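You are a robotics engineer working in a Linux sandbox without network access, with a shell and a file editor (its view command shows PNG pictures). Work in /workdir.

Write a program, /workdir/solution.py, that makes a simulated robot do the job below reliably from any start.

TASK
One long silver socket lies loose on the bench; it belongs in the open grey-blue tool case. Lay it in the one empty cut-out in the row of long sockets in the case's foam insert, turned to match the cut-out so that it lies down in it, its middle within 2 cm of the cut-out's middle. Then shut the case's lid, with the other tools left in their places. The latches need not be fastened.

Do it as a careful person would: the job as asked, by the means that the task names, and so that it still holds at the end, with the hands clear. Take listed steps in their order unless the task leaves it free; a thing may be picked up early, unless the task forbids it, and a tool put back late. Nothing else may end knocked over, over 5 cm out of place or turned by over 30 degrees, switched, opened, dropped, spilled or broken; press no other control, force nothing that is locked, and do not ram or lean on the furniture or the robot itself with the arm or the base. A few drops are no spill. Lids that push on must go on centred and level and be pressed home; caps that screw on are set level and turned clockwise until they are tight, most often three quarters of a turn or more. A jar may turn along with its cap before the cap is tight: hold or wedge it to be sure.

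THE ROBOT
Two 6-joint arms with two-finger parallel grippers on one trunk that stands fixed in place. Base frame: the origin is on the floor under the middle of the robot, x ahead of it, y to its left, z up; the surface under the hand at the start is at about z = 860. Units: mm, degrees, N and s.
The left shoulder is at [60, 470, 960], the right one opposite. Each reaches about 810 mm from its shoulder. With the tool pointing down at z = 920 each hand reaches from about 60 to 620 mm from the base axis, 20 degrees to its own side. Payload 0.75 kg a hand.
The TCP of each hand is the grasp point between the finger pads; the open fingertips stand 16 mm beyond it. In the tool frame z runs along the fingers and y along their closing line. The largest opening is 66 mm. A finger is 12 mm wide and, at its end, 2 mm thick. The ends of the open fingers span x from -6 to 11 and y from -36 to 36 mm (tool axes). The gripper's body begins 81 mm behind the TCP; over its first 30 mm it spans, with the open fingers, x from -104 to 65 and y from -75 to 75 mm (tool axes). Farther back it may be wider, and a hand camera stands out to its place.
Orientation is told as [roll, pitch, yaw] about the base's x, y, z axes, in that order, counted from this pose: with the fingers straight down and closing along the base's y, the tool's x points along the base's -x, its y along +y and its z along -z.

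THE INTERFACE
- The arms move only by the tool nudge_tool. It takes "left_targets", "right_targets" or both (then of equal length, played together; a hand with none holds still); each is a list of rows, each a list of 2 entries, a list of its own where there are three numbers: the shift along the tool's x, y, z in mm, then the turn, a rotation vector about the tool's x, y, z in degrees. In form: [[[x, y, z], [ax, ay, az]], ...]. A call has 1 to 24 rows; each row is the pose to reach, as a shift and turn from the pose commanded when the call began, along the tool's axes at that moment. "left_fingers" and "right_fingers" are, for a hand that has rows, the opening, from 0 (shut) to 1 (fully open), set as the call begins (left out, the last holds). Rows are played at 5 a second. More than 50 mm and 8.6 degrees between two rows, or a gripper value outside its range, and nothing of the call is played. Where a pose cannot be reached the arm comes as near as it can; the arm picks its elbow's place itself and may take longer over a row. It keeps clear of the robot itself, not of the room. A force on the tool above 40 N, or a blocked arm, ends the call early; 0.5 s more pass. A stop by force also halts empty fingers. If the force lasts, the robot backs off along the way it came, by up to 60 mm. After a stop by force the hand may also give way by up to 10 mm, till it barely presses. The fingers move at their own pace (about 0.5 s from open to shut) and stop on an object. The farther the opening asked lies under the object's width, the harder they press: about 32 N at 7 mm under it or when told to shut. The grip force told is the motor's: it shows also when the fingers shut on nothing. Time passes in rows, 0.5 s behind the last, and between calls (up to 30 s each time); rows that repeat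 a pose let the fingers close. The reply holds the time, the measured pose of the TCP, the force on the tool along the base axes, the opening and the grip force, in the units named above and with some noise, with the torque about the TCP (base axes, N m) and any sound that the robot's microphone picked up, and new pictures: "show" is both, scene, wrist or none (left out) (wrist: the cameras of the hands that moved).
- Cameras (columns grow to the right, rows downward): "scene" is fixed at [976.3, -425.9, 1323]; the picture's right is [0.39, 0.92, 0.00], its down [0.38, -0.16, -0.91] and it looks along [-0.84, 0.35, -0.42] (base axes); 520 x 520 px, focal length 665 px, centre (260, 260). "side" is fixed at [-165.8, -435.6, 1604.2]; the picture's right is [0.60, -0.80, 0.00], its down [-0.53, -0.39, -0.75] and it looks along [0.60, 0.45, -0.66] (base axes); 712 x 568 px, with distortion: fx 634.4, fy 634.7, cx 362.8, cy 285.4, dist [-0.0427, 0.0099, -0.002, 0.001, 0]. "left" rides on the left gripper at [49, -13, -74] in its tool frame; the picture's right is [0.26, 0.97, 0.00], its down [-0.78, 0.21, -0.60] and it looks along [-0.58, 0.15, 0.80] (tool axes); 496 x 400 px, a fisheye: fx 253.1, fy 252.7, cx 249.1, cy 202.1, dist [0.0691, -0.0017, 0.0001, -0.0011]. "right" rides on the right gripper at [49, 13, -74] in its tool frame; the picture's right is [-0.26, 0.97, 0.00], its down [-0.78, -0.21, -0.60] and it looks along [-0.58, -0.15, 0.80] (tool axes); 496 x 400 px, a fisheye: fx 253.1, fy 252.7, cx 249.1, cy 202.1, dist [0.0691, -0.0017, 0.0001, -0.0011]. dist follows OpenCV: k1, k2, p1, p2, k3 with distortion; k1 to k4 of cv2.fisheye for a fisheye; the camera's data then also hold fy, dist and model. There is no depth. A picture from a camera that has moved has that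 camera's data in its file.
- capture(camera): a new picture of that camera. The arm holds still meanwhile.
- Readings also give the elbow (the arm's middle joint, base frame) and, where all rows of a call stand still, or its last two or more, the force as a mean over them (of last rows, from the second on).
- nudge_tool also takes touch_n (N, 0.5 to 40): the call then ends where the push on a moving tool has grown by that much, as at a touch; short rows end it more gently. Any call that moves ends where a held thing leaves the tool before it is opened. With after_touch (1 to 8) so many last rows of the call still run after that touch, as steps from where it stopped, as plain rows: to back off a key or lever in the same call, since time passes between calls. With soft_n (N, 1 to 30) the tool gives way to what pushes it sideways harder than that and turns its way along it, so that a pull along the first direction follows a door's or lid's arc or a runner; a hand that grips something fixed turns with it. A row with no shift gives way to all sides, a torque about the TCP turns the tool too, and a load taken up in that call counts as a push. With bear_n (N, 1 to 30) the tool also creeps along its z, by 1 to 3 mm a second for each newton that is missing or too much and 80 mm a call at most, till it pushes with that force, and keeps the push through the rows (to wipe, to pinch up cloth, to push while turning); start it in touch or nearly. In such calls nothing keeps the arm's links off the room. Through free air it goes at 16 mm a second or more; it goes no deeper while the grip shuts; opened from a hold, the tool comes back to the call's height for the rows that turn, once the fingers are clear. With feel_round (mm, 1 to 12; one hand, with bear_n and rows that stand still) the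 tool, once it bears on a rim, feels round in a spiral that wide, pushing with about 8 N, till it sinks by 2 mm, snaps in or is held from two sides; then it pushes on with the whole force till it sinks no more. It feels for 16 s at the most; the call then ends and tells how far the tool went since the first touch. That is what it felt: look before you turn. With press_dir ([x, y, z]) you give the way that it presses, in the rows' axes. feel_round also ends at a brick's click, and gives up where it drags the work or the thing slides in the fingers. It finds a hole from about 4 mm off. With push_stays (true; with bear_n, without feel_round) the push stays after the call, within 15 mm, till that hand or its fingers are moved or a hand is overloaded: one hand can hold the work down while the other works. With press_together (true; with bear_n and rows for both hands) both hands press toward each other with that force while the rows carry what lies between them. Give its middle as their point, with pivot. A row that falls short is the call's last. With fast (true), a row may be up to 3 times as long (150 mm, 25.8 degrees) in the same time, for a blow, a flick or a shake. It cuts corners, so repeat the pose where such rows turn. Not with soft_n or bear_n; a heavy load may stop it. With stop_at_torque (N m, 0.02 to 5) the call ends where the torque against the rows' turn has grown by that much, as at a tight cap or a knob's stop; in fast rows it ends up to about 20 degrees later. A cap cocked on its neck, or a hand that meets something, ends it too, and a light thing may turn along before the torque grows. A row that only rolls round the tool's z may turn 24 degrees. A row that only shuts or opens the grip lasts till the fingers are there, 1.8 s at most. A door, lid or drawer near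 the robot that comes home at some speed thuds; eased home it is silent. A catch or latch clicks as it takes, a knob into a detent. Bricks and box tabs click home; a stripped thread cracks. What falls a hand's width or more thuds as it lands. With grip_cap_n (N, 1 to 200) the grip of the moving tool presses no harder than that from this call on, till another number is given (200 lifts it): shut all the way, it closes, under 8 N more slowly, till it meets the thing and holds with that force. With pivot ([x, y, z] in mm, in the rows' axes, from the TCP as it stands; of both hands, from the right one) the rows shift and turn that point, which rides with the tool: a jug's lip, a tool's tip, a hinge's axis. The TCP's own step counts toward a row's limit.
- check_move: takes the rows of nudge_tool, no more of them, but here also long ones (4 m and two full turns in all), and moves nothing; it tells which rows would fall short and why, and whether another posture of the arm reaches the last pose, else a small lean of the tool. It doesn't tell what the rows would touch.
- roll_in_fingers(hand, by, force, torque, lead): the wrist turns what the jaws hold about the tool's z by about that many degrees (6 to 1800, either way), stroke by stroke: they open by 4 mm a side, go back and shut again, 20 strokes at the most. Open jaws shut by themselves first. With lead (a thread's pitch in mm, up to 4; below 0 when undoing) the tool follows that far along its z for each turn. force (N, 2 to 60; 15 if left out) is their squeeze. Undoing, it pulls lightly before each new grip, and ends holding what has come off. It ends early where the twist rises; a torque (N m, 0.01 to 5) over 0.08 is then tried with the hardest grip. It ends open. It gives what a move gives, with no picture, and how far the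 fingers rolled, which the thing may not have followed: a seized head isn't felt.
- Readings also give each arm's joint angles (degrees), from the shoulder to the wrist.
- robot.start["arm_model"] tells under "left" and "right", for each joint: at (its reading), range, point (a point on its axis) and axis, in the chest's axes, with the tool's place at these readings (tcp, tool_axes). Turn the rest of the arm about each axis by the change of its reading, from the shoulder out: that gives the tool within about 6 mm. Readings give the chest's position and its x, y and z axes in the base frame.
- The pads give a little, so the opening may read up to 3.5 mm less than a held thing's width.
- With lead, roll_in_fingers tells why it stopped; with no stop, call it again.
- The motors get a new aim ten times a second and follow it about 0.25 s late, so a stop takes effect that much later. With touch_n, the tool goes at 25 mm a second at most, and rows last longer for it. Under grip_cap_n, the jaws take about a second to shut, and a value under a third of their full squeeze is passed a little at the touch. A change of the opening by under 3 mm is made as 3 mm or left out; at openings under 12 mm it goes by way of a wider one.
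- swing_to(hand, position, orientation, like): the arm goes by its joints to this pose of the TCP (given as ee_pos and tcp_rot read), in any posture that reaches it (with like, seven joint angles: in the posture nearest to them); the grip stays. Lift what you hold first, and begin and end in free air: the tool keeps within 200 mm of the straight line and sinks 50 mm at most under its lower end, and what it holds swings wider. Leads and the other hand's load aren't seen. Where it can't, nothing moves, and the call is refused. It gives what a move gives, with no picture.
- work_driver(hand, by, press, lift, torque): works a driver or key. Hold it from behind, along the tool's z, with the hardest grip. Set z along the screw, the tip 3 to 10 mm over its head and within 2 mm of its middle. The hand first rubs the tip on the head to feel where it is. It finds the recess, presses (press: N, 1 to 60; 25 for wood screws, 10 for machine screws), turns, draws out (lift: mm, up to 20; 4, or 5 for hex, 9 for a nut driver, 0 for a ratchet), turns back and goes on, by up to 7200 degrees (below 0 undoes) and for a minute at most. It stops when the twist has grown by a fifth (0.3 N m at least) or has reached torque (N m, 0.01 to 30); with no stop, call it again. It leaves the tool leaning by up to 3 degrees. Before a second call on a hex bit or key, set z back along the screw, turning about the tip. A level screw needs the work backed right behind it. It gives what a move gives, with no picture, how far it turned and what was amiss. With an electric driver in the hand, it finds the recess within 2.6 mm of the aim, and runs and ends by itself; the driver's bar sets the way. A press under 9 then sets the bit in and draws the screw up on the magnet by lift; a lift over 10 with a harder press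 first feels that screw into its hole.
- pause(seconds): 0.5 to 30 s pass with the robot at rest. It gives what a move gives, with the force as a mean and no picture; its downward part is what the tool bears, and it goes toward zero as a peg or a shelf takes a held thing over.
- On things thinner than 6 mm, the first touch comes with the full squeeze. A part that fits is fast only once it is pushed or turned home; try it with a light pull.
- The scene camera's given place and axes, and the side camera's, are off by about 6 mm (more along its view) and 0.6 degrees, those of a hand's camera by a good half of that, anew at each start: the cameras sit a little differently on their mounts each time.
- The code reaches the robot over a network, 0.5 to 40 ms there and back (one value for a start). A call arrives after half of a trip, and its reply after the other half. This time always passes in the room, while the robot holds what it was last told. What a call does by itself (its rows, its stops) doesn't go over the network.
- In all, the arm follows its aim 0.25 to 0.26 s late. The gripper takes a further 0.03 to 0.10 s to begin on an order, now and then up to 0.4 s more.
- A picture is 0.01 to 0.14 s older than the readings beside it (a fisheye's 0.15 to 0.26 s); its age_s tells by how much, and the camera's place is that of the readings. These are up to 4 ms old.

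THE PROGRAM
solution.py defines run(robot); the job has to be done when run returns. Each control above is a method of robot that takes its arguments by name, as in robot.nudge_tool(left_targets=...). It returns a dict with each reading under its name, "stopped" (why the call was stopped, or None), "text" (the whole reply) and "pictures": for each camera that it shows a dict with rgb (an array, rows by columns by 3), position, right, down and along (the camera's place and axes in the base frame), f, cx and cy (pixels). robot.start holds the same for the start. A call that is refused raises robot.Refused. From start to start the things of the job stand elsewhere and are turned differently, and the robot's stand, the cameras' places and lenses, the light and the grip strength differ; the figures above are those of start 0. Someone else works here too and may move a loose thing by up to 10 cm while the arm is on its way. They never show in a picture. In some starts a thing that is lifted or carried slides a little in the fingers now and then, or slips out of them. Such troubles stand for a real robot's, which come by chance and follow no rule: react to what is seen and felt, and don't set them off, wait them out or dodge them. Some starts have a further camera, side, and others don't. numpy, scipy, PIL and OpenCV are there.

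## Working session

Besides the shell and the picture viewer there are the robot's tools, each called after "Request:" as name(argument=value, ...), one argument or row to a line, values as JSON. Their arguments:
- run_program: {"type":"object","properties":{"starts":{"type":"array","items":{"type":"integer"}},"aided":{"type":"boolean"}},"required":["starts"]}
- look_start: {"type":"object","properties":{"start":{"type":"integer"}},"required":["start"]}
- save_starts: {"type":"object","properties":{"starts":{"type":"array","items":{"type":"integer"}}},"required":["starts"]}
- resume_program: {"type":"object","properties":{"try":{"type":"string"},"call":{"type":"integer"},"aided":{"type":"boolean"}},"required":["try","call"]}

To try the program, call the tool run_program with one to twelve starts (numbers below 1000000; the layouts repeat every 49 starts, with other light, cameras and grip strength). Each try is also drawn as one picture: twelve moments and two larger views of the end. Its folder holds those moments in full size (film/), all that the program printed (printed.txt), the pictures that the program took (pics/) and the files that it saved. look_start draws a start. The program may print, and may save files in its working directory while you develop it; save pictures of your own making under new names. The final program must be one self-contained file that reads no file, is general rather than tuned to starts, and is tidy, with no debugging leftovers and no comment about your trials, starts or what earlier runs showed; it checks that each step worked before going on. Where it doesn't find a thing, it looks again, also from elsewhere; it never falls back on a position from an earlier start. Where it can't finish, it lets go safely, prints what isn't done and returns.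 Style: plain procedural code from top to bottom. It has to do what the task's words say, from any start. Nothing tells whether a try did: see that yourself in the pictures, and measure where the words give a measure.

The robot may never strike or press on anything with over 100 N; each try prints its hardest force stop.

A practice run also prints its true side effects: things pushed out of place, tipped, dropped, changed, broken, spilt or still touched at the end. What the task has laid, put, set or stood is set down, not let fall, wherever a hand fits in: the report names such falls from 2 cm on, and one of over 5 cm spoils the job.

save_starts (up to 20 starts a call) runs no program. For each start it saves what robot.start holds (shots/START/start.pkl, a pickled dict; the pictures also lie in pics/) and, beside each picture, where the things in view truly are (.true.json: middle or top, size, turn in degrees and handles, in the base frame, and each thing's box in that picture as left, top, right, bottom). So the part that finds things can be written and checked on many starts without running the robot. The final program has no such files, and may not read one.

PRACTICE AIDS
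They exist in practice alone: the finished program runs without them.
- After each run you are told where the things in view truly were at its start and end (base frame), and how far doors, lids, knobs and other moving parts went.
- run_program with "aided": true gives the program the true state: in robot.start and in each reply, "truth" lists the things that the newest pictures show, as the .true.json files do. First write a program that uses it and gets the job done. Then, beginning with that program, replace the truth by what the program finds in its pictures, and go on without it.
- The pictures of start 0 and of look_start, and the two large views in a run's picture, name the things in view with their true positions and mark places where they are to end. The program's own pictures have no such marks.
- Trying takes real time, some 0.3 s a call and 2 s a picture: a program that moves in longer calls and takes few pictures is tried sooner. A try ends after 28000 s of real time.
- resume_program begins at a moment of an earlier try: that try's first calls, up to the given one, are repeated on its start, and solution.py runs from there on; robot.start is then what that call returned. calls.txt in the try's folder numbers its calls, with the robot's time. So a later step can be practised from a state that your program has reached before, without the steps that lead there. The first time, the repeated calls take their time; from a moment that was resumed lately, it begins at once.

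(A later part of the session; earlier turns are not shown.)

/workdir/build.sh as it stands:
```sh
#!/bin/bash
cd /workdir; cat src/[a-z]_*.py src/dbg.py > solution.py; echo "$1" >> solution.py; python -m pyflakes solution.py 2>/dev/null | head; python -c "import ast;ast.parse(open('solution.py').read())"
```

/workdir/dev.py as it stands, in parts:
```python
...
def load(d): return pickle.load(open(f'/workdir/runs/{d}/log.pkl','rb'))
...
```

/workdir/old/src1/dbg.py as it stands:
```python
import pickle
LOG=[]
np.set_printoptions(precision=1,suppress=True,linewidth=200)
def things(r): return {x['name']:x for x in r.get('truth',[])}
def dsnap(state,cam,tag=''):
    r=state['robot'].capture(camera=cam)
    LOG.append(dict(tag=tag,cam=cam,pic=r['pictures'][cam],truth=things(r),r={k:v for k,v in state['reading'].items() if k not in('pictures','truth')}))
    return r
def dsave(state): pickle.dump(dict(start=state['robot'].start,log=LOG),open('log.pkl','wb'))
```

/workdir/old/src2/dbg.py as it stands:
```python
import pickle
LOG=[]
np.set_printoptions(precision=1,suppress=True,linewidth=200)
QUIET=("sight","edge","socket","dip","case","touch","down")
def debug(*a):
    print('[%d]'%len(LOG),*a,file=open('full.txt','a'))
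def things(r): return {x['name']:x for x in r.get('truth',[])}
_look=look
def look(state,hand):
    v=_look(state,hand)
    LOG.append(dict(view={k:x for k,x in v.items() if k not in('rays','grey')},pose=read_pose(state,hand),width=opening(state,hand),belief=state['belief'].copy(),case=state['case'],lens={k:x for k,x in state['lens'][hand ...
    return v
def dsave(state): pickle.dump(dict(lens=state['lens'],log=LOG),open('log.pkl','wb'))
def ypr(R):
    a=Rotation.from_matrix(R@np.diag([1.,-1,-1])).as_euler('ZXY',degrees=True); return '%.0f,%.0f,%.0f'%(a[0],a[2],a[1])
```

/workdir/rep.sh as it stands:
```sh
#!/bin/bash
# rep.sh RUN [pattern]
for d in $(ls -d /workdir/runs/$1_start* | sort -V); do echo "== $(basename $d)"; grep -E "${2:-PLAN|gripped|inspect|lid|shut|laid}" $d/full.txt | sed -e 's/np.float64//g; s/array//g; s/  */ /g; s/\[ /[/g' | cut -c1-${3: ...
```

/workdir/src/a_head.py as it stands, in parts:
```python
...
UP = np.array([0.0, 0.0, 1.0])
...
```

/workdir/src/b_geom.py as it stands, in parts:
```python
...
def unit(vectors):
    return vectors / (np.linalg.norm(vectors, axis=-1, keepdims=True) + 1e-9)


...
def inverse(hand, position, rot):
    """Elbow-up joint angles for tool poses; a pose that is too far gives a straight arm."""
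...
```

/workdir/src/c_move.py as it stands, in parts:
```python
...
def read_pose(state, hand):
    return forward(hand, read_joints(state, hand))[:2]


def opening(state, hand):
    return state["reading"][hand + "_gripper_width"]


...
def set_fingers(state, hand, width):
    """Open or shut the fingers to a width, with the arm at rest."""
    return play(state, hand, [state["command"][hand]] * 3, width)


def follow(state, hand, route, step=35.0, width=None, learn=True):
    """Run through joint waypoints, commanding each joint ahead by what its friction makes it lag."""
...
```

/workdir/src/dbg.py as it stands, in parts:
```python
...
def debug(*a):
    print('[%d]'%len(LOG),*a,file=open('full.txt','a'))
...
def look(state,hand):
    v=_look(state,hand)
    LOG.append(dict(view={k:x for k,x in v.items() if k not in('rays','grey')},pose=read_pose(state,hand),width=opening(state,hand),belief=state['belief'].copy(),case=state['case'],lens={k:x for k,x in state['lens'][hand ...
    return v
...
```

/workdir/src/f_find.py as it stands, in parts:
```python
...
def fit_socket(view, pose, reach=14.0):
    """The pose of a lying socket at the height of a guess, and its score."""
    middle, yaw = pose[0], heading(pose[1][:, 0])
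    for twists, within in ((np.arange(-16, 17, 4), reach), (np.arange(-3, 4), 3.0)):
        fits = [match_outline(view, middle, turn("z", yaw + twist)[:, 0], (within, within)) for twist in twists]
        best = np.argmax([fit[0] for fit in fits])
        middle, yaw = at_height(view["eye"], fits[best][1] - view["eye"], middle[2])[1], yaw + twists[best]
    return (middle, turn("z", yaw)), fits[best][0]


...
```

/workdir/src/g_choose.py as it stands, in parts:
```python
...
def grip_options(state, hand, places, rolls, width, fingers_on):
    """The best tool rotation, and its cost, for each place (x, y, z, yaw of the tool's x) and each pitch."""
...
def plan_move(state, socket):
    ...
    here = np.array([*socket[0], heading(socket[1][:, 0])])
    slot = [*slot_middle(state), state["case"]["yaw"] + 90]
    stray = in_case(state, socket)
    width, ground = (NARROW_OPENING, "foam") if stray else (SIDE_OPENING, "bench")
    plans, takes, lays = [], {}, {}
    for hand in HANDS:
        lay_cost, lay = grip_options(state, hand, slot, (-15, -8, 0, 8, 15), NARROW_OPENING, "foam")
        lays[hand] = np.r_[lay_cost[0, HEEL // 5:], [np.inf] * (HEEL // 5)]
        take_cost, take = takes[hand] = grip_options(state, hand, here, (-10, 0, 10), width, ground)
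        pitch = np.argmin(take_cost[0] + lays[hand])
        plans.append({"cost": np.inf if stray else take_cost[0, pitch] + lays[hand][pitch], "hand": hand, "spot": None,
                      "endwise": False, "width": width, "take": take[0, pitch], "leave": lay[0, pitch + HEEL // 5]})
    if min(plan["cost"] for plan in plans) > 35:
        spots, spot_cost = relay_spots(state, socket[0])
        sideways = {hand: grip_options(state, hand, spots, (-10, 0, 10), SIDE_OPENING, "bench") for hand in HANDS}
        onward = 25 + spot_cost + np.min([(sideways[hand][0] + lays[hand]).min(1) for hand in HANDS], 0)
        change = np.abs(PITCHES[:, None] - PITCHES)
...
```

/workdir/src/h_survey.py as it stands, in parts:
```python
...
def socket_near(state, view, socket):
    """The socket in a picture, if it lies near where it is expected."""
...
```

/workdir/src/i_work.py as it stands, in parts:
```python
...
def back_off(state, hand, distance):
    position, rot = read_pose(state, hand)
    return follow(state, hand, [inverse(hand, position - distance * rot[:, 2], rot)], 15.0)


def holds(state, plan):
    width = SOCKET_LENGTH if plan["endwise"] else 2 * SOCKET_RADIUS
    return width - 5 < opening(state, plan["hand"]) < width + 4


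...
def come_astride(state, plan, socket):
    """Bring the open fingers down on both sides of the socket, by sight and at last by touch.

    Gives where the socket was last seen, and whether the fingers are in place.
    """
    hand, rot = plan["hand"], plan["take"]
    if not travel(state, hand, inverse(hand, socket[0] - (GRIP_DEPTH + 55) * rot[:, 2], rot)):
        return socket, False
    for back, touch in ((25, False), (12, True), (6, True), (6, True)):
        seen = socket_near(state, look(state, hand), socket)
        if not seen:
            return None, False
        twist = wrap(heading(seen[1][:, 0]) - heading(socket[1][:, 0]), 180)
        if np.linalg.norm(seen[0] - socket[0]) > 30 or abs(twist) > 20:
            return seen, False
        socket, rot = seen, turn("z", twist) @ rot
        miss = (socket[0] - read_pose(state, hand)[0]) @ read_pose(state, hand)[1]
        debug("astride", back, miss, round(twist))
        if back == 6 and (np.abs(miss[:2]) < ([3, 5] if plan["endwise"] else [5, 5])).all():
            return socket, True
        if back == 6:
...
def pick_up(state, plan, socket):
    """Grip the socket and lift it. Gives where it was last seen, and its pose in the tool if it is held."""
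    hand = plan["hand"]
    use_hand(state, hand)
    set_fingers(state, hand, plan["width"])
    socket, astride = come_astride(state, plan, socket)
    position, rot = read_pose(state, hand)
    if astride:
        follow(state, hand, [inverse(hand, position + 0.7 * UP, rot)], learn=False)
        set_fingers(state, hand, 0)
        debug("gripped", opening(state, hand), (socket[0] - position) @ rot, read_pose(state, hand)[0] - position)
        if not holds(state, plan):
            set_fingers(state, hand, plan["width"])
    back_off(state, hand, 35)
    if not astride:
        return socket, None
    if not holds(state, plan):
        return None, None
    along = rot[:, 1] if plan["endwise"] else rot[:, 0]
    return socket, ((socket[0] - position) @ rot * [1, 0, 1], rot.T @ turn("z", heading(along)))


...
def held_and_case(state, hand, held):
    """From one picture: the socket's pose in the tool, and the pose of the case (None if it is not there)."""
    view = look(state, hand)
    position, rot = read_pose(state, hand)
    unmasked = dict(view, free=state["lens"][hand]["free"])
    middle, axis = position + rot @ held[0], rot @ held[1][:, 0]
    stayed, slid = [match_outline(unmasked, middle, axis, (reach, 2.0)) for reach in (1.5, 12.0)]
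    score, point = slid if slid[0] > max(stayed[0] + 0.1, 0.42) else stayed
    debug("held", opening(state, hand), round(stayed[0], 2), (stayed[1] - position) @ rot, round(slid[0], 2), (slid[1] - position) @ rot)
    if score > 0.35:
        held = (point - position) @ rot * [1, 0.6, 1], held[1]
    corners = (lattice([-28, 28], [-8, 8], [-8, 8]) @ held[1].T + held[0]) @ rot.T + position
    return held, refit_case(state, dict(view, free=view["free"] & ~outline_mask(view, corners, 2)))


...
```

```bash
cd /workdir && ./rep.sh 010 "PLAN|astride|gripped|held|down|slot|stray|lid|press" 130; for s in 3 4 18 29; do grep "case" runs/010_start$s/full.txt | tail -1;  done
```

```text
== 010_start3
[9] PLAN left 100 True [289. 100. 867.] -89,-20,0 -90,-15,0 edge 234.0
[10] astride 25 [-1.8 -1.4 69. ] 0
[11] astride 12 [-0.4 1.3 34.8] -1
[12] astride 6 [-0.5 1.1 10.3] 2
[12] gripped 49.4 [-0.5 1.1 10.3] [-1.5 -2.2 2.1]
[12] PLAN right 34 False None 0,-35,10 78,-25,0 edge 234.0
[13] astride 25 [2.9 -12.7 67.3] -1
[14] astride 12 [-0.1 0.1 34.7] 2
[15] astride 6 [1.3 3.9 17.8] -1
[15] gripped 13.3 [1.3 3.9 17.8] [1.4 -1.2 -2. ]
[16] held 13.1 0.43 [1. -1.4 17.3] 0.43 [1. -1.4 17.3]
[17] held 13.1 0.48 [0.8 1.2 17.6] 0.48 [0.8 1.2 17.6]
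[18] held 13.1 0.46 [1.1 -1. 17.5] 0.46 [1.1 -1. 17.5]
[18] down [0.8 2.2 -12.8] slid [2.1 10.1 -12.3] [-11.7, -12.7, 1.4]
[19] slot 0.71 [0.1 -0.3 0. ] [-0.1 -0.3 0. ] eye [95.4 2.8 214.5]
[19] lid plan (20, 30, 0, -10, 0, 16, 22)
[21] press -0,0,0 7
[21] lid gap True 1.2
== 010_start4
[9] PLAN left 97 False None -0,0,-10 71,10,-15 edge 234.0
[10] astride 25 [-2.6 0.5 66.1] 1
[11] astride 12 [-0. -0.6 36.3] -1
[12] astride 6 [-0.5 -0.8 12.2] 1
[12] gripped 13.3 [-0.5 -0.8 12.2] [-4.1 1.6 -0.2]
[13] held 13.3 0.28 [1. 0.7 12.1] 0.51 [3.3 0.7 12.1]
[14] held 13.3 0.59 [3.1 0.9 12.1] 0.59 [3.1 0.9 12.1]
[15] held 13.3 0.56 [3.1 0.8 12. ] 0.56 [3.1 0.8 12. ]
[15] down [1.5 -0.5 -12.7] slid [-1.5 8.5 -11.9] [13.6, -28.1, -0.2]
[16] slot 0.83 [0.2 0.2 0. ] [-0. 0.2 -0. ] eye [-110.2 44.9 190.1]
[16] lid plan (30, 30, 180, -10, 0, 18, 21)
[18] press -0,0,0 7
[18] lid gap True 6.0
== 010_start18
[9] PLAN left 102 False [331. -140. 867.] -179,35,0 120,35,0 edge 276.0
[10] astride 25 [-3.2 -0.2 68. ] 0
[11] astride 12 [-3.3 2. 37. ] 0
[12] astride 6 [3. 1.5 11. ] 0
[12] gripped 13.3 [3. 1.5 11. ] [2.1 1.6 0.3]
[12] PLAN right 6 False None 120,10,0 -115,20,0 edge 276.0
[13] astride 25 [2.1 0.4 65. ] 0
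[14] astride 12 [-1.7 -0.6 36.1] 1
[15] astride 6 [-1.4 -0.6 9.8] -1
[15] gripped 13.3 [-1.4 -0.6 9.8] [-0.5 -2.8 -0.2]
[16] held 13.3 0.44 [-1.9 -1.5 9.6] 0.44 [-1.9 -1.5 9.6]
[17] held 13.3 0.44 [-0.5 -1.6 9.2] 0.44 [-0.2 -1.6 9.2]
[18] held 13.3 0.48 [-0.3 -1.7 9.1] 0.48 [-0.3 -1.7 9.1]
[18] down [2.2 1.3 -10.3] slid [0.5 -10.7 -8.4] [18.1, 18.4, -2.4]
[19] slot 0.79 [0. 1.1 -0. ] [-1.5 1.1 -0. ] eye [-119.7 17.6 196.4]
[19] lid plan (0, 30, 180, 40, -85, 16, 41)
[21] press 120,40,0 30
[21] lid gap True 3.2
== 010_start29
[9] PLAN left 102 True [417. 220. 867.] 90,45,0 -150,0,0 edge 272.0
[10] astride 25 [0.3 1. 62.6] -2
[11] astride 12 [1.4 -0.3 34.9] -1
[12] astride 6 [4.1 -1.6 10.2] -19
[13] astride 6 [4.8 -0.6 9.5] 19
[13] PLAN left 98 True [417. 220. 867.] 87,45,0 -150,0,0 edge 272.0
[14] astride 25 [-1.7 -4.9 69.9] 18
[15] astride 12 [3.3 -0.8 33.8] -19
[16] astride 6 [2.8 -0.1 11.7] -19
[16] gripped 49.9 [2.8 -0.1 11.7] [-1.5 -3. -0. ]
[16] PLAN left 29 False None -60,-10,-0 56,0,-15 edge 272.0
[17] astride 25 [-3.3 9.2 69.5] -1
[18] astride 12 [-1.1 0.4 36.2] -1
[19] astride 6 [-1.3 0.2 9.8] 1
[19] gripped 13.3 [-1.3 0.2 9.8] [-2.6 1. 0.4]
[20] held 13.3 0.55 [0.1 0.2 10. ] 0.55 [0.1 0.2 10. ]
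[21] held 13.3 0.54 [0.1 0.1 10. ] 0.54 [0.1 0.1 10. ]
[22] held 13.3 0.56 [0.1 0.3 9.9] 0.56 [0.1 0.3 9.9]
[22] down [1.1 0.8 -11.5] slid [0.1 6.6 -10.2] [13.9, -27.3, 0.4]
[23] slot 0.75 [-1.6 0.5 0. ] [-2.2 0.5 0. ] eye [-106.7 23.4 199.3]
[23] lid plan (0, 30, 180, 20, -85, 26, 42)
[25] press 120,25,0 15
[25] lid gap True 4.9
[21] case 0.01 [1.9 9.7 2.1] [-2.3 -0.2  0.8]
[18] case 0.09 [-0.   4.7  2.2] [ 0.5 -0.  -0.1]
[21] case 0.02 [ 1.9  0.3 -0.2] [-0.4  1.3 -1.5]
[25] case 0.02 [10.9  9.   1.4] [-1.5  0.5  0.2]
```

```bash
cd /workdir && python - <<'EOF'
s=open('src/f_find.py').read()
s=s.replace('''        best = np.argmax([fit[0] for fit in fits])
''','''        best = np.argmax([fit[0] for fit in fits] - 0.002 * np.abs(twists))
''')
open('src/f_find.py','w').write(s)
s=open('src/i_work.py').read()
s=s.replace('''        seen = socket_near(state, look(state, hand), socket)
        if not seen:
            return None, False
''','''        view = look(state, hand)
        seen = socket_near(state, view, socket)
        if not seen:
            return None, False
        if unit(view["eye"] - seen[0])[2] < 0.5:
            seen = seen[0], socket[1]  # So flat a view does not tell how the socket is turned.
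''')
s=s.replace('''    position, rot = read_pose(state, hand)
    if astride:
        follow(state, hand, [inverse(hand, position + 0.7 * UP, rot)], learn=False)
        set_fingers(state, hand, 0)
        debug("gripped", opening(state, hand), (socket[0] - position) @ rot, read_pose(state, hand)[0] - position)
        if not holds(state, plan):
            set_fingers(state, hand, plan["width"])
''','''    if astride:
        ease_up(state, hand)
        set_fingers(state, hand, 0)
        debug("gripped", opening(state, hand), (socket[0] - read_pose(state, hand)[0]) @ read_pose(state, hand)[1])
        if not holds(state, plan):
            set_fingers(state, hand, plan["width"])
    position, rot = read_pose(state, hand)
''')
s=s.replace('''    position, rot = read_pose(state, hand)
    follow(state, hand, [inverse(hand, position + 0.5 * UP, rot)], learn=False)
''','''    ease_up(state, hand)
    position, rot = read_pose(state, hand)
''')
s=s.replace('''def holds(state, plan):''','''def ease_up(state, hand):
    """Stop pressing on what the hand has touched."""
    position, rot = read_pose(state, hand)
    follow(state, hand, [inverse(hand, position + 0.5 * UP, rot)], learn=False)


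def holds(state, plan):''')
open('src/i_work.py','w').write(s)
s=open('src/g_choose.py').read()
s=s.replace('grip_options(state, hand, here, (-10, 0, 10), width, ground)','grip_options(state, hand, here, (-10, -5, 0, 5, 10), width, ground)')
open('src/g_choose.py','w').write(s)
EOF
./build.sh "
_r2=run
def run(robot):
    k=int(round(robot.start['left_ee_pos'][0]*10))%2
    SABOTAGE.extend([[(3,0,0),(0,12,0),(-2.5,0,0)],[(-3,0,0),(0,0,70),(2,1,0)]][k])
    _r2(robot)
"; python - <<'EOF'
import pickle
print([(s,int(round(pickle.load(open(f'/workdir/shots/{s}/start.pkl','rb'))['left_ee_pos'][0]*10))%2) for s in (11,13,14,15,17,22,33,34)])
EOF
```

```text
[(11, 1), (13, 1), (14, 1), (15, 1), (17, 0), (22, 1), (33, 0), (34, 1)]
```

```bash
cd /workdir && ls && wc -l src/* solution.py && cat build.sh rep.sh
```

```text
build.sh
cal.py
cal.txt
camsum.py
dev.py
enum1.py
exp1.py
exp2.py
exp3.py
exp4.py
exp5.py
exp6.py
fit1.py
fits.pkl
last.sh
lib0.py
mont.py
old
pics
rep.sh
runs
shots
show.py
solution.py
src
start0
summ.py
t1.py
t10.py
t11.py
t12.py
t13.py
t14.py
t15.py
t16.py
t17.py
t18.py
t19.py
t2.py
t20.py
t21.py
t22.py
t3.py
t4.py
t5.py
t6.py
t7.py
t8.py
t9.py
tile.py
v
vis0.py
    36 src/a_head.py
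    76 src/b_geom.py
   116 src/c_move.py
    90 src/d_plan.py
    33 src/dbg.py
   190 src/e_vis.py
   250 src/f_find.py
   118 src/g_choose.py
   102 src/h_survey.py
   155 src/i_work.py
    82 src/j_lid.py
    81 src/k_run.py
  1336 solution.py
  2665 total
#!/bin/bash
cd /workdir; cat src/[a-z]_*.py src/dbg.py > solution.py; echo "$1" >> solution.py; python -m pyflakes solution.py 2>/dev/null | head; python -c "import ast;ast.parse(open('solution.py').read())"
#!/bin/bash
# rep.sh RUN [pattern]
for d in $(ls -d /workdir/runs/$1_start* | sort -V); do echo "== $(basename $d)"; grep -E "${2:-PLAN|gripped|inspect|lid|shut|laid}" $d/full.txt | sed -e 's/np.float64//g; s/array//g; s/  */ /g; s/\[ /[/g' | cut -c1-${3:-150}; done
```

```bash
cd /workdir && cat src/a_head.py src/b_geom.py src/c_move.py src/d_plan.py
```

```text
"""Lay the loose long socket in its cut-out in the tool case, then shut the lid.

Lengths are in mm and angles in degrees. A pose is a pair (position, rotation matrix).
The case frame has its origin on the bench under the middle of the case, x along the
row of sockets, y toward the hinge and z up.
"""
import itertools

import cv2
import numpy as np
from scipy.spatial.transform import Rotation

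HANDS = ("left", "right")
BENCH_Z = 860.0
UP = np.array([0.0, 0.0, 1.0])

# The arms.
SHOULDER = {"left": np.array([60.0, 470.0, 960.0]), "right": np.array([60.0, -470.0, 960.0])}
UPPER_ARM, UPPER_ARM_BEND, FOREARM, WRIST_TO_TCP = 305.8, 11.2, 300.0, 199.7
JOINT_LOW = np.array([-120.0, -70.0, 50.0, -110.0, 15.0, -168.0])
JOINT_HIGH = np.array([120.0, 66.0, 150.0, 110.0, 122.0, 168.0])
READ_ZERO = np.diag([-1.0, 1.0, -1.0])
FULL_OPENING, TIP = 66.0, 16.0

# The socket and the case.
SOCKET_LENGTH, SOCKET_RADIUS = 50.0, 7.0
CASE_HALF = np.array([112.6, 54.2])
FLOOR_Z, FOAM_Z, RIM_Z = 6.0, 13.3, 24.6
HINGE = np.array([0.0, 59.5, 23.0])
LID_OPEN, LID_LENGTH, LID_DEPTH = 105.0, 116.5, 22.0


class GiveUp(Exception):
    """The job cannot be finished."""


# ---------------------------------------------------------------- geometry

def turn(axis, degrees):
    """Rotation matrices about x, y or z for one angle or an array of angles."""
    angle = np.radians(degrees)
    i, j = {"x": (1, 2), "y": (2, 0), "z": (0, 1)}[axis]
    rot = np.zeros(np.shape(angle) + (3, 3))
    rot[..., 3 - i - j, 3 - i - j] = 1.0
    rot[..., i, i] = rot[..., j, j] = np.cos(angle)
    rot[..., j, i] = np.sin(angle)
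    rot[..., i, j] = -np.sin(angle)
    return rot


def from_rotvec(degrees):
    return Rotation.from_rotvec(degrees, degrees=True).as_matrix()


def to_rotvec(rot):
    return Rotation.from_matrix(rot).as_rotvec(degrees=True)


def unit(vectors):
    return vectors / (np.linalg.norm(vectors, axis=-1, keepdims=True) + 1e-9)


def heading(vector):
    return np.degrees(np.arctan2(vector[..., 1], vector[..., 0]))


def wrap(degrees, period=360.0):
    return (degrees + period / 2) % period - period / 2


def lattice(*values):
    return np.array(list(itertools.product(*values)), float)


def box_distance(points, low, high):
    beyond = np.maximum(np.subtract(low, points), np.subtract(points, high))
    return np.linalg.norm(np.maximum(beyond, 0), axis=-1) + np.minimum(beyond.max(-1), 0)


def tool_down(yaw, pitch=0.0, roll=0.0):
    """Fingers down with the tool's x toward yaw; pitch leans the wrist that way, roll to its right."""
    return turn("z", yaw) @ turn("x", roll) @ turn("y", pitch) @ np.diag([1.0, -1.0, -1.0])


def forward(hand, joints):
    """TCP, tool rotation and elbow for joint angles."""
    q = np.moveaxis(joints, -1, 0)
    waist = turn("z", q[0])
    elbow = SHOULDER[hand] + UPPER_ARM * (waist @ turn("y", q[1] + UPPER_ARM_BEND))[..., 2]
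    forearm = waist @ turn("y", q[1] + q[2])
    rot = forearm @ turn("z", q[3]) @ turn("y", q[4]) @ turn("z", q[5])
    return elbow + FOREARM * forearm[..., 2] + WRIST_TO_TCP * rot[..., 2], rot, elbow


def inverse(hand, position, rot):
    """Elbow-up joint angles for tool poses; a pose that is too far gives a straight arm."""
    wrist = position - WRIST_TO_TCP * rot[..., 2] - SHOULDER[hand]
    cosine = ((wrist ** 2).sum(-1) - UPPER_ARM ** 2 - FOREARM ** 2) / (2 * UPPER_ARM * FOREARM)
    bend = np.arccos(np.clip(cosine, -1, 1))
    upper = np.degrees(np.arctan2(np.hypot(wrist[..., 0], wrist[..., 1]), wrist[..., 2])
                       - np.arctan2(FOREARM * np.sin(bend), UPPER_ARM + FOREARM * np.cos(bend)))
    bend, waist = np.degrees(bend), heading(wrist)
    rest = np.swapaxes(turn("z", waist) @ turn("y", upper + bend), -1, -2) @ rot
    return np.stack([waist, upper - UPPER_ARM_BEND, bend + UPPER_ARM_BEND, heading(rest[..., 2]),
                     np.degrees(np.arccos(np.clip(rest[..., 2, 2], -1, 1))),
                     np.degrees(np.arctan2(rest[..., 2, 1], -rest[..., 2, 0]))], -1)


def in_range(joints, slack=0.0):
    return ((joints >= JOINT_LOW - slack) & (joints <= JOINT_HIGH + slack)).all(-1)


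# ---------------------------------------------------------------- moving the arms

def new_state(robot):
    """Everything that is known about the robot and the things.

    belief holds, for each arm, the errors of its six joint readings and of its camera's place, and then
    the x, y and yaw of the case; doubt is the covariance. lag is how far friction leaves each joint
    above its command after a move down, and after a move up.
    """
    spread = [1.0, 1.0, 1.0, 2.5, 2.5, 2.5, 3.0, 3.0, 5.0] * 2 + [1000.0] * 3
    lag = [[0.2, 2.3, 0.7, 0.25, 0.3, 0.3], [-0.2, 0.2, 0.1, -0.25, -0.3, -0.3]]
    return {"robot": robot, "reading": robot.start, "belief": np.zeros(21), "doubt": np.diag(np.square(spread)),
            "command": {}, "lag": {hand: np.array(lag) for hand in HANDS}, "lens": {},
            "looked": {hand: [] for hand in HANDS}, "sightings": {hand: 0 for hand in HANDS},
            "case": None, "empty": None, "lid": LID_OPEN, "edge": None}


def arm_errors(belief, hand):
    first = 9 * HANDS.index(hand)
    return belief[first:first + 6], belief[first + 6:first + 9]


def reported_pose(state, hand):
    reading = state["reading"]
    rot = Rotation.from_euler("xyz", reading[hand + "_tcp_rot"], degrees=True).as_matrix()
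    return np.array(reading[hand + "_ee_pos"], float), rot @ READ_ZERO


def read_joints(state, hand):
    return inverse(hand, *reported_pose(state, hand)) + arm_errors(state["belief"], hand)[0]


def read_pose(state, hand):
    return forward(hand, read_joints(state, hand))[:2]


def opening(state, hand):
    return state["reading"][hand + "_gripper_width"]


def swing(state, hand, joints):
    """Go by the joints through free air; this also makes the commanded pose known."""
    joints = joints - arm_errors(state["belief"], hand)[0]
    position, rot, _ = forward(hand, joints)
    mirror = -1 if hand == "left" else 1
    like = [mirror * joints[0], joints[1], 0.0, joints[2], mirror * joints[3], joints[4], mirror * joints[5]]
    angles = Rotation.from_matrix(rot @ READ_ZERO).as_euler("xyz", degrees=True)
    state["reading"] = state["robot"].swing_to(hand=hand, position=position.tolist(),
                                               orientation=angles.tolist(), like=[float(q) for q in like])
    state["command"][hand] = joints


def play(state, hand, commands, width=None):
    """Play commanded joint angles as rows. False if the robot ended the move early."""
    rows = [state["command"][hand]]
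    for command in commands:
        (here, facing, _), (there, toward, _) = forward(hand, rows[-1]), forward(hand, command)
        count = 1 + int(max(np.linalg.norm(there - here) / 45, np.linalg.norm(to_rotvec(facing.T @ toward)) / 8))
        rows.extend(np.linspace(rows[-1], command, count + 1)[1:])
    for first in range(1, len(rows), 24):
        origin, axes, _ = forward(hand, rows[first - 1])
        chunk = np.array(rows[first:first + 24])
        positions, rots, _ = forward(hand, chunk)
        call = {hand + "_targets": np.stack([(positions - origin) @ axes, to_rotvec(axes.T @ rots)], 1).tolist()}
        if width is not None:
            call[hand + "_fingers"] = width / FULL_OPENING
        state["reading"] = state["robot"].nudge_tool(**call)
        state["command"][hand] = chunk[-1]
        if state["reading"]["stopped"]:
            swing(state, hand, read_joints(state, hand))
            return False
    return True


def set_fingers(state, hand, width):
    """Open or shut the fingers to a width, with the arm at rest."""
    return play(state, hand, [state["command"][hand]] * 3, width)


def follow(state, hand, route, step=35.0, width=None, learn=True):
    """Run through joint waypoints, commanding each joint ahead by what its friction makes it lag."""
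    lag, command = state["lag"][hand], state["command"][hand]
    error = arm_errors(state["belief"], hand)[0]
    before = read_joints(state, hand)
    commands = []
    for waypoint in route:
        samples = forward(hand, np.linspace(before, waypoint, 6))
        length = np.linalg.norm(np.diff(samples[0], axis=0), axis=1).sum()
        angle = 5 * np.linalg.norm(to_rotvec(samples[1][0].T @ samples[1][1]))
        change = waypoint - before
        for joints in np.linspace(before, waypoint, 2 + int(max(length / step, angle / 7)))[1:]:
            command = np.where(np.abs(change) > 0.06, joints - error - np.where(change > 0, lag[1], lag[0]), command)
            commands.append(command)
        before = waypoint
    done = play(state, hand, commands + [command], width)
    if done and learn:
        for joint in np.flatnonzero(np.abs(change) > 0.06):
            way = int(change[joint] > 0)
            miss = (read_joints(state, hand) - error - command - lag[way])[joint]
            lag[way, joint] += 0.5 * np.clip(miss, -0.8, 0.8)
    return done


def settle(state, hand, position, rot, tolerance=2.0, step=20.0):
    """Make a short move and correct it until the TCP is read within the tolerance."""
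    goal = inverse(hand, position, rot)
    if not in_range(goal, 6.0):
        return False
    for _ in range(6):
        if not follow(state, hand, [goal], step):
            return False
        if np.linalg.norm(read_pose(state, hand)[0] - position) < tolerance:
            break
    return True


# ---------------------------------------------------------------- keeping clear of the case

HAND_POINTS = np.vstack([
    lattice([-28, 0, 28], np.linspace(-76, 76, 7), [-105, -80]),
    lattice([-115, -85, -55], [-25, 25], [-140, -92]),
    lattice([45, 65], [-22, 0, 22], [-90, -65]),
    lattice([-32, 32], [-32, 32], [-130, -165, -200, -225])])
FINGER_POINTS = np.array([[x * wide, y * thick, z] for wide, thick, z in
                          ((27, 22, -62), (27, 22, -42), (18, 14, -20), (8, 3, TIP))
                          for x in (-1, 1) for y in (-1, 1)], float)


def to_case(case, points):
    return (points - case["origin"]) @ turn("z", case["yaw"])


def from_case(case, points):
    return points @ turn("z", case["yaw"]).T + case["origin"]


def case_distance(case, lid, points):
    """Distances of points from the case's base, and from its lid with the latches."""
    local = to_case(case, points)
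    on_lid = (local - HINGE) @ turn("x", -lid)
    shell = box_distance(on_lid, [-CASE_HALF[0], -LID_LENGTH, 0], [CASE_HALF[0], 0, LID_DEPTH])
    latches = box_distance(on_lid, [-58, -LID_LENGTH - 20, 0], [58, -LID_LENGTH, LID_DEPTH])
    return box_distance(local, [*-CASE_HALF - [0, 5], 0], [*CASE_HALF + [0, 5], RIM_Z + 3]), np.minimum(shell, latches)


def clearance(state, hand, joints, width=30.0, fingers_on=None):
    """The least distance of hand and forearm from the case and the bench, for an array of postures.

    fingers_on names what the fingers are meant to touch: the "bench", the "foam" or the "lid".
    As long as the case is not found, all that lies lower than its lid counts as in the way.
    """
    position, rot, elbow = forward(hand, joints)
    fingers = FINGER_POINTS + np.sign(FINGER_POINTS) * [0, width / 2, 0]
    points = np.vstack([fingers, HAND_POINTS]) @ np.swapaxes(rot, -1, -2) + position[..., None, :]
    forearm = np.linspace(elbow, position - WRIST_TO_TCP * rot[..., 2], 10, axis=-2)
    points = np.concatenate([points, forearm], -2)
    radius = np.where(np.arange(points.shape[-2]) >= points.shape[-2] - 10, 30.0, 0.0)
    bench = points[..., 2] - BENCH_Z
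    if state["case"] is None:
        return (bench - 160 - radius).min(-1)
    base, lid = case_distance(state["case"], state["lid"], points)
    for distance in (bench, base, lid)[:(None, "bench", "foam", "lid").index(fingers_on)]:
        distance[..., :len(fingers)] = np.inf
    return (np.minimum(np.minimum(base, bench) + 10, lid) - radius).min(-1)


def way_is_clear(state, hand, start, goal, width):
    """True if the straight joint move keeps a good distance, or at least as much as its ends have."""
    count = 3 + int((np.abs(goal - start) * [9, 9, 7, 3, 3, 2]).max() / 12)
    distance = clearance(state, hand, np.linspace(start, goal, count), width)
    steps = np.arange(count)
    needed = np.minimum(32.0, np.minimum(distance[0] - 3 + steps, distance[-1] - 3 + steps[::-1]))
    return bool((distance >= needed).all())


def retreats(state, hand, joints, width):
    """Postures above or beside this one that a straight joint move reaches, each with a cost."""
    position, rot, _ = forward(hand, joints)
    inward = unit((SHOULDER[hand] - position) * [1, 1, 0])
    across = np.cross(UP, inward)
    found = [(0.0, joints)]
    for rise, back, aside in lattice([0, 40, 80, 130, 180, 230], [0, 70, 150], [0, -70, 70]):
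        for lean in (0, 10, 20, 35):
            via = inverse(hand, position + rise * UP + back * inward + aside * across,
                          from_rotvec(lean * across) @ rot)
            via[5] = joints[5] + wrap(via[5] - joints[5])
            via[5] = np.clip(via[5], JOINT_LOW[5], JOINT_HIGH[5])
            if in_range(via) and (rise or back or aside):
                if clearance(state, hand, via, width) > 32 and way_is_clear(state, hand, joints, via, width):
                    found.append((rise + 0.3 * (back + abs(aside)), via))
                break
    return found


def travel(state, hand, goal, step=35.0):
    """Go to a posture round or over the case, as low as that is possible."""
    start, width = read_joints(state, hand), opening(state, hand)
    if way_is_clear(state, hand, start, goal, width):
        return follow(state, hand, [goal], step)
    pairs = itertools.product(retreats(state, hand, start, width), retreats(state, hand, goal, width))
    for (_, first), (_, second) in sorted(pairs, key=lambda pair: pair[0][0] + pair[1][0]):
        if way_is_clear(state, hand, first, second, width):
            return follow(state, hand, [first, second, goal], step)
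    return False
```

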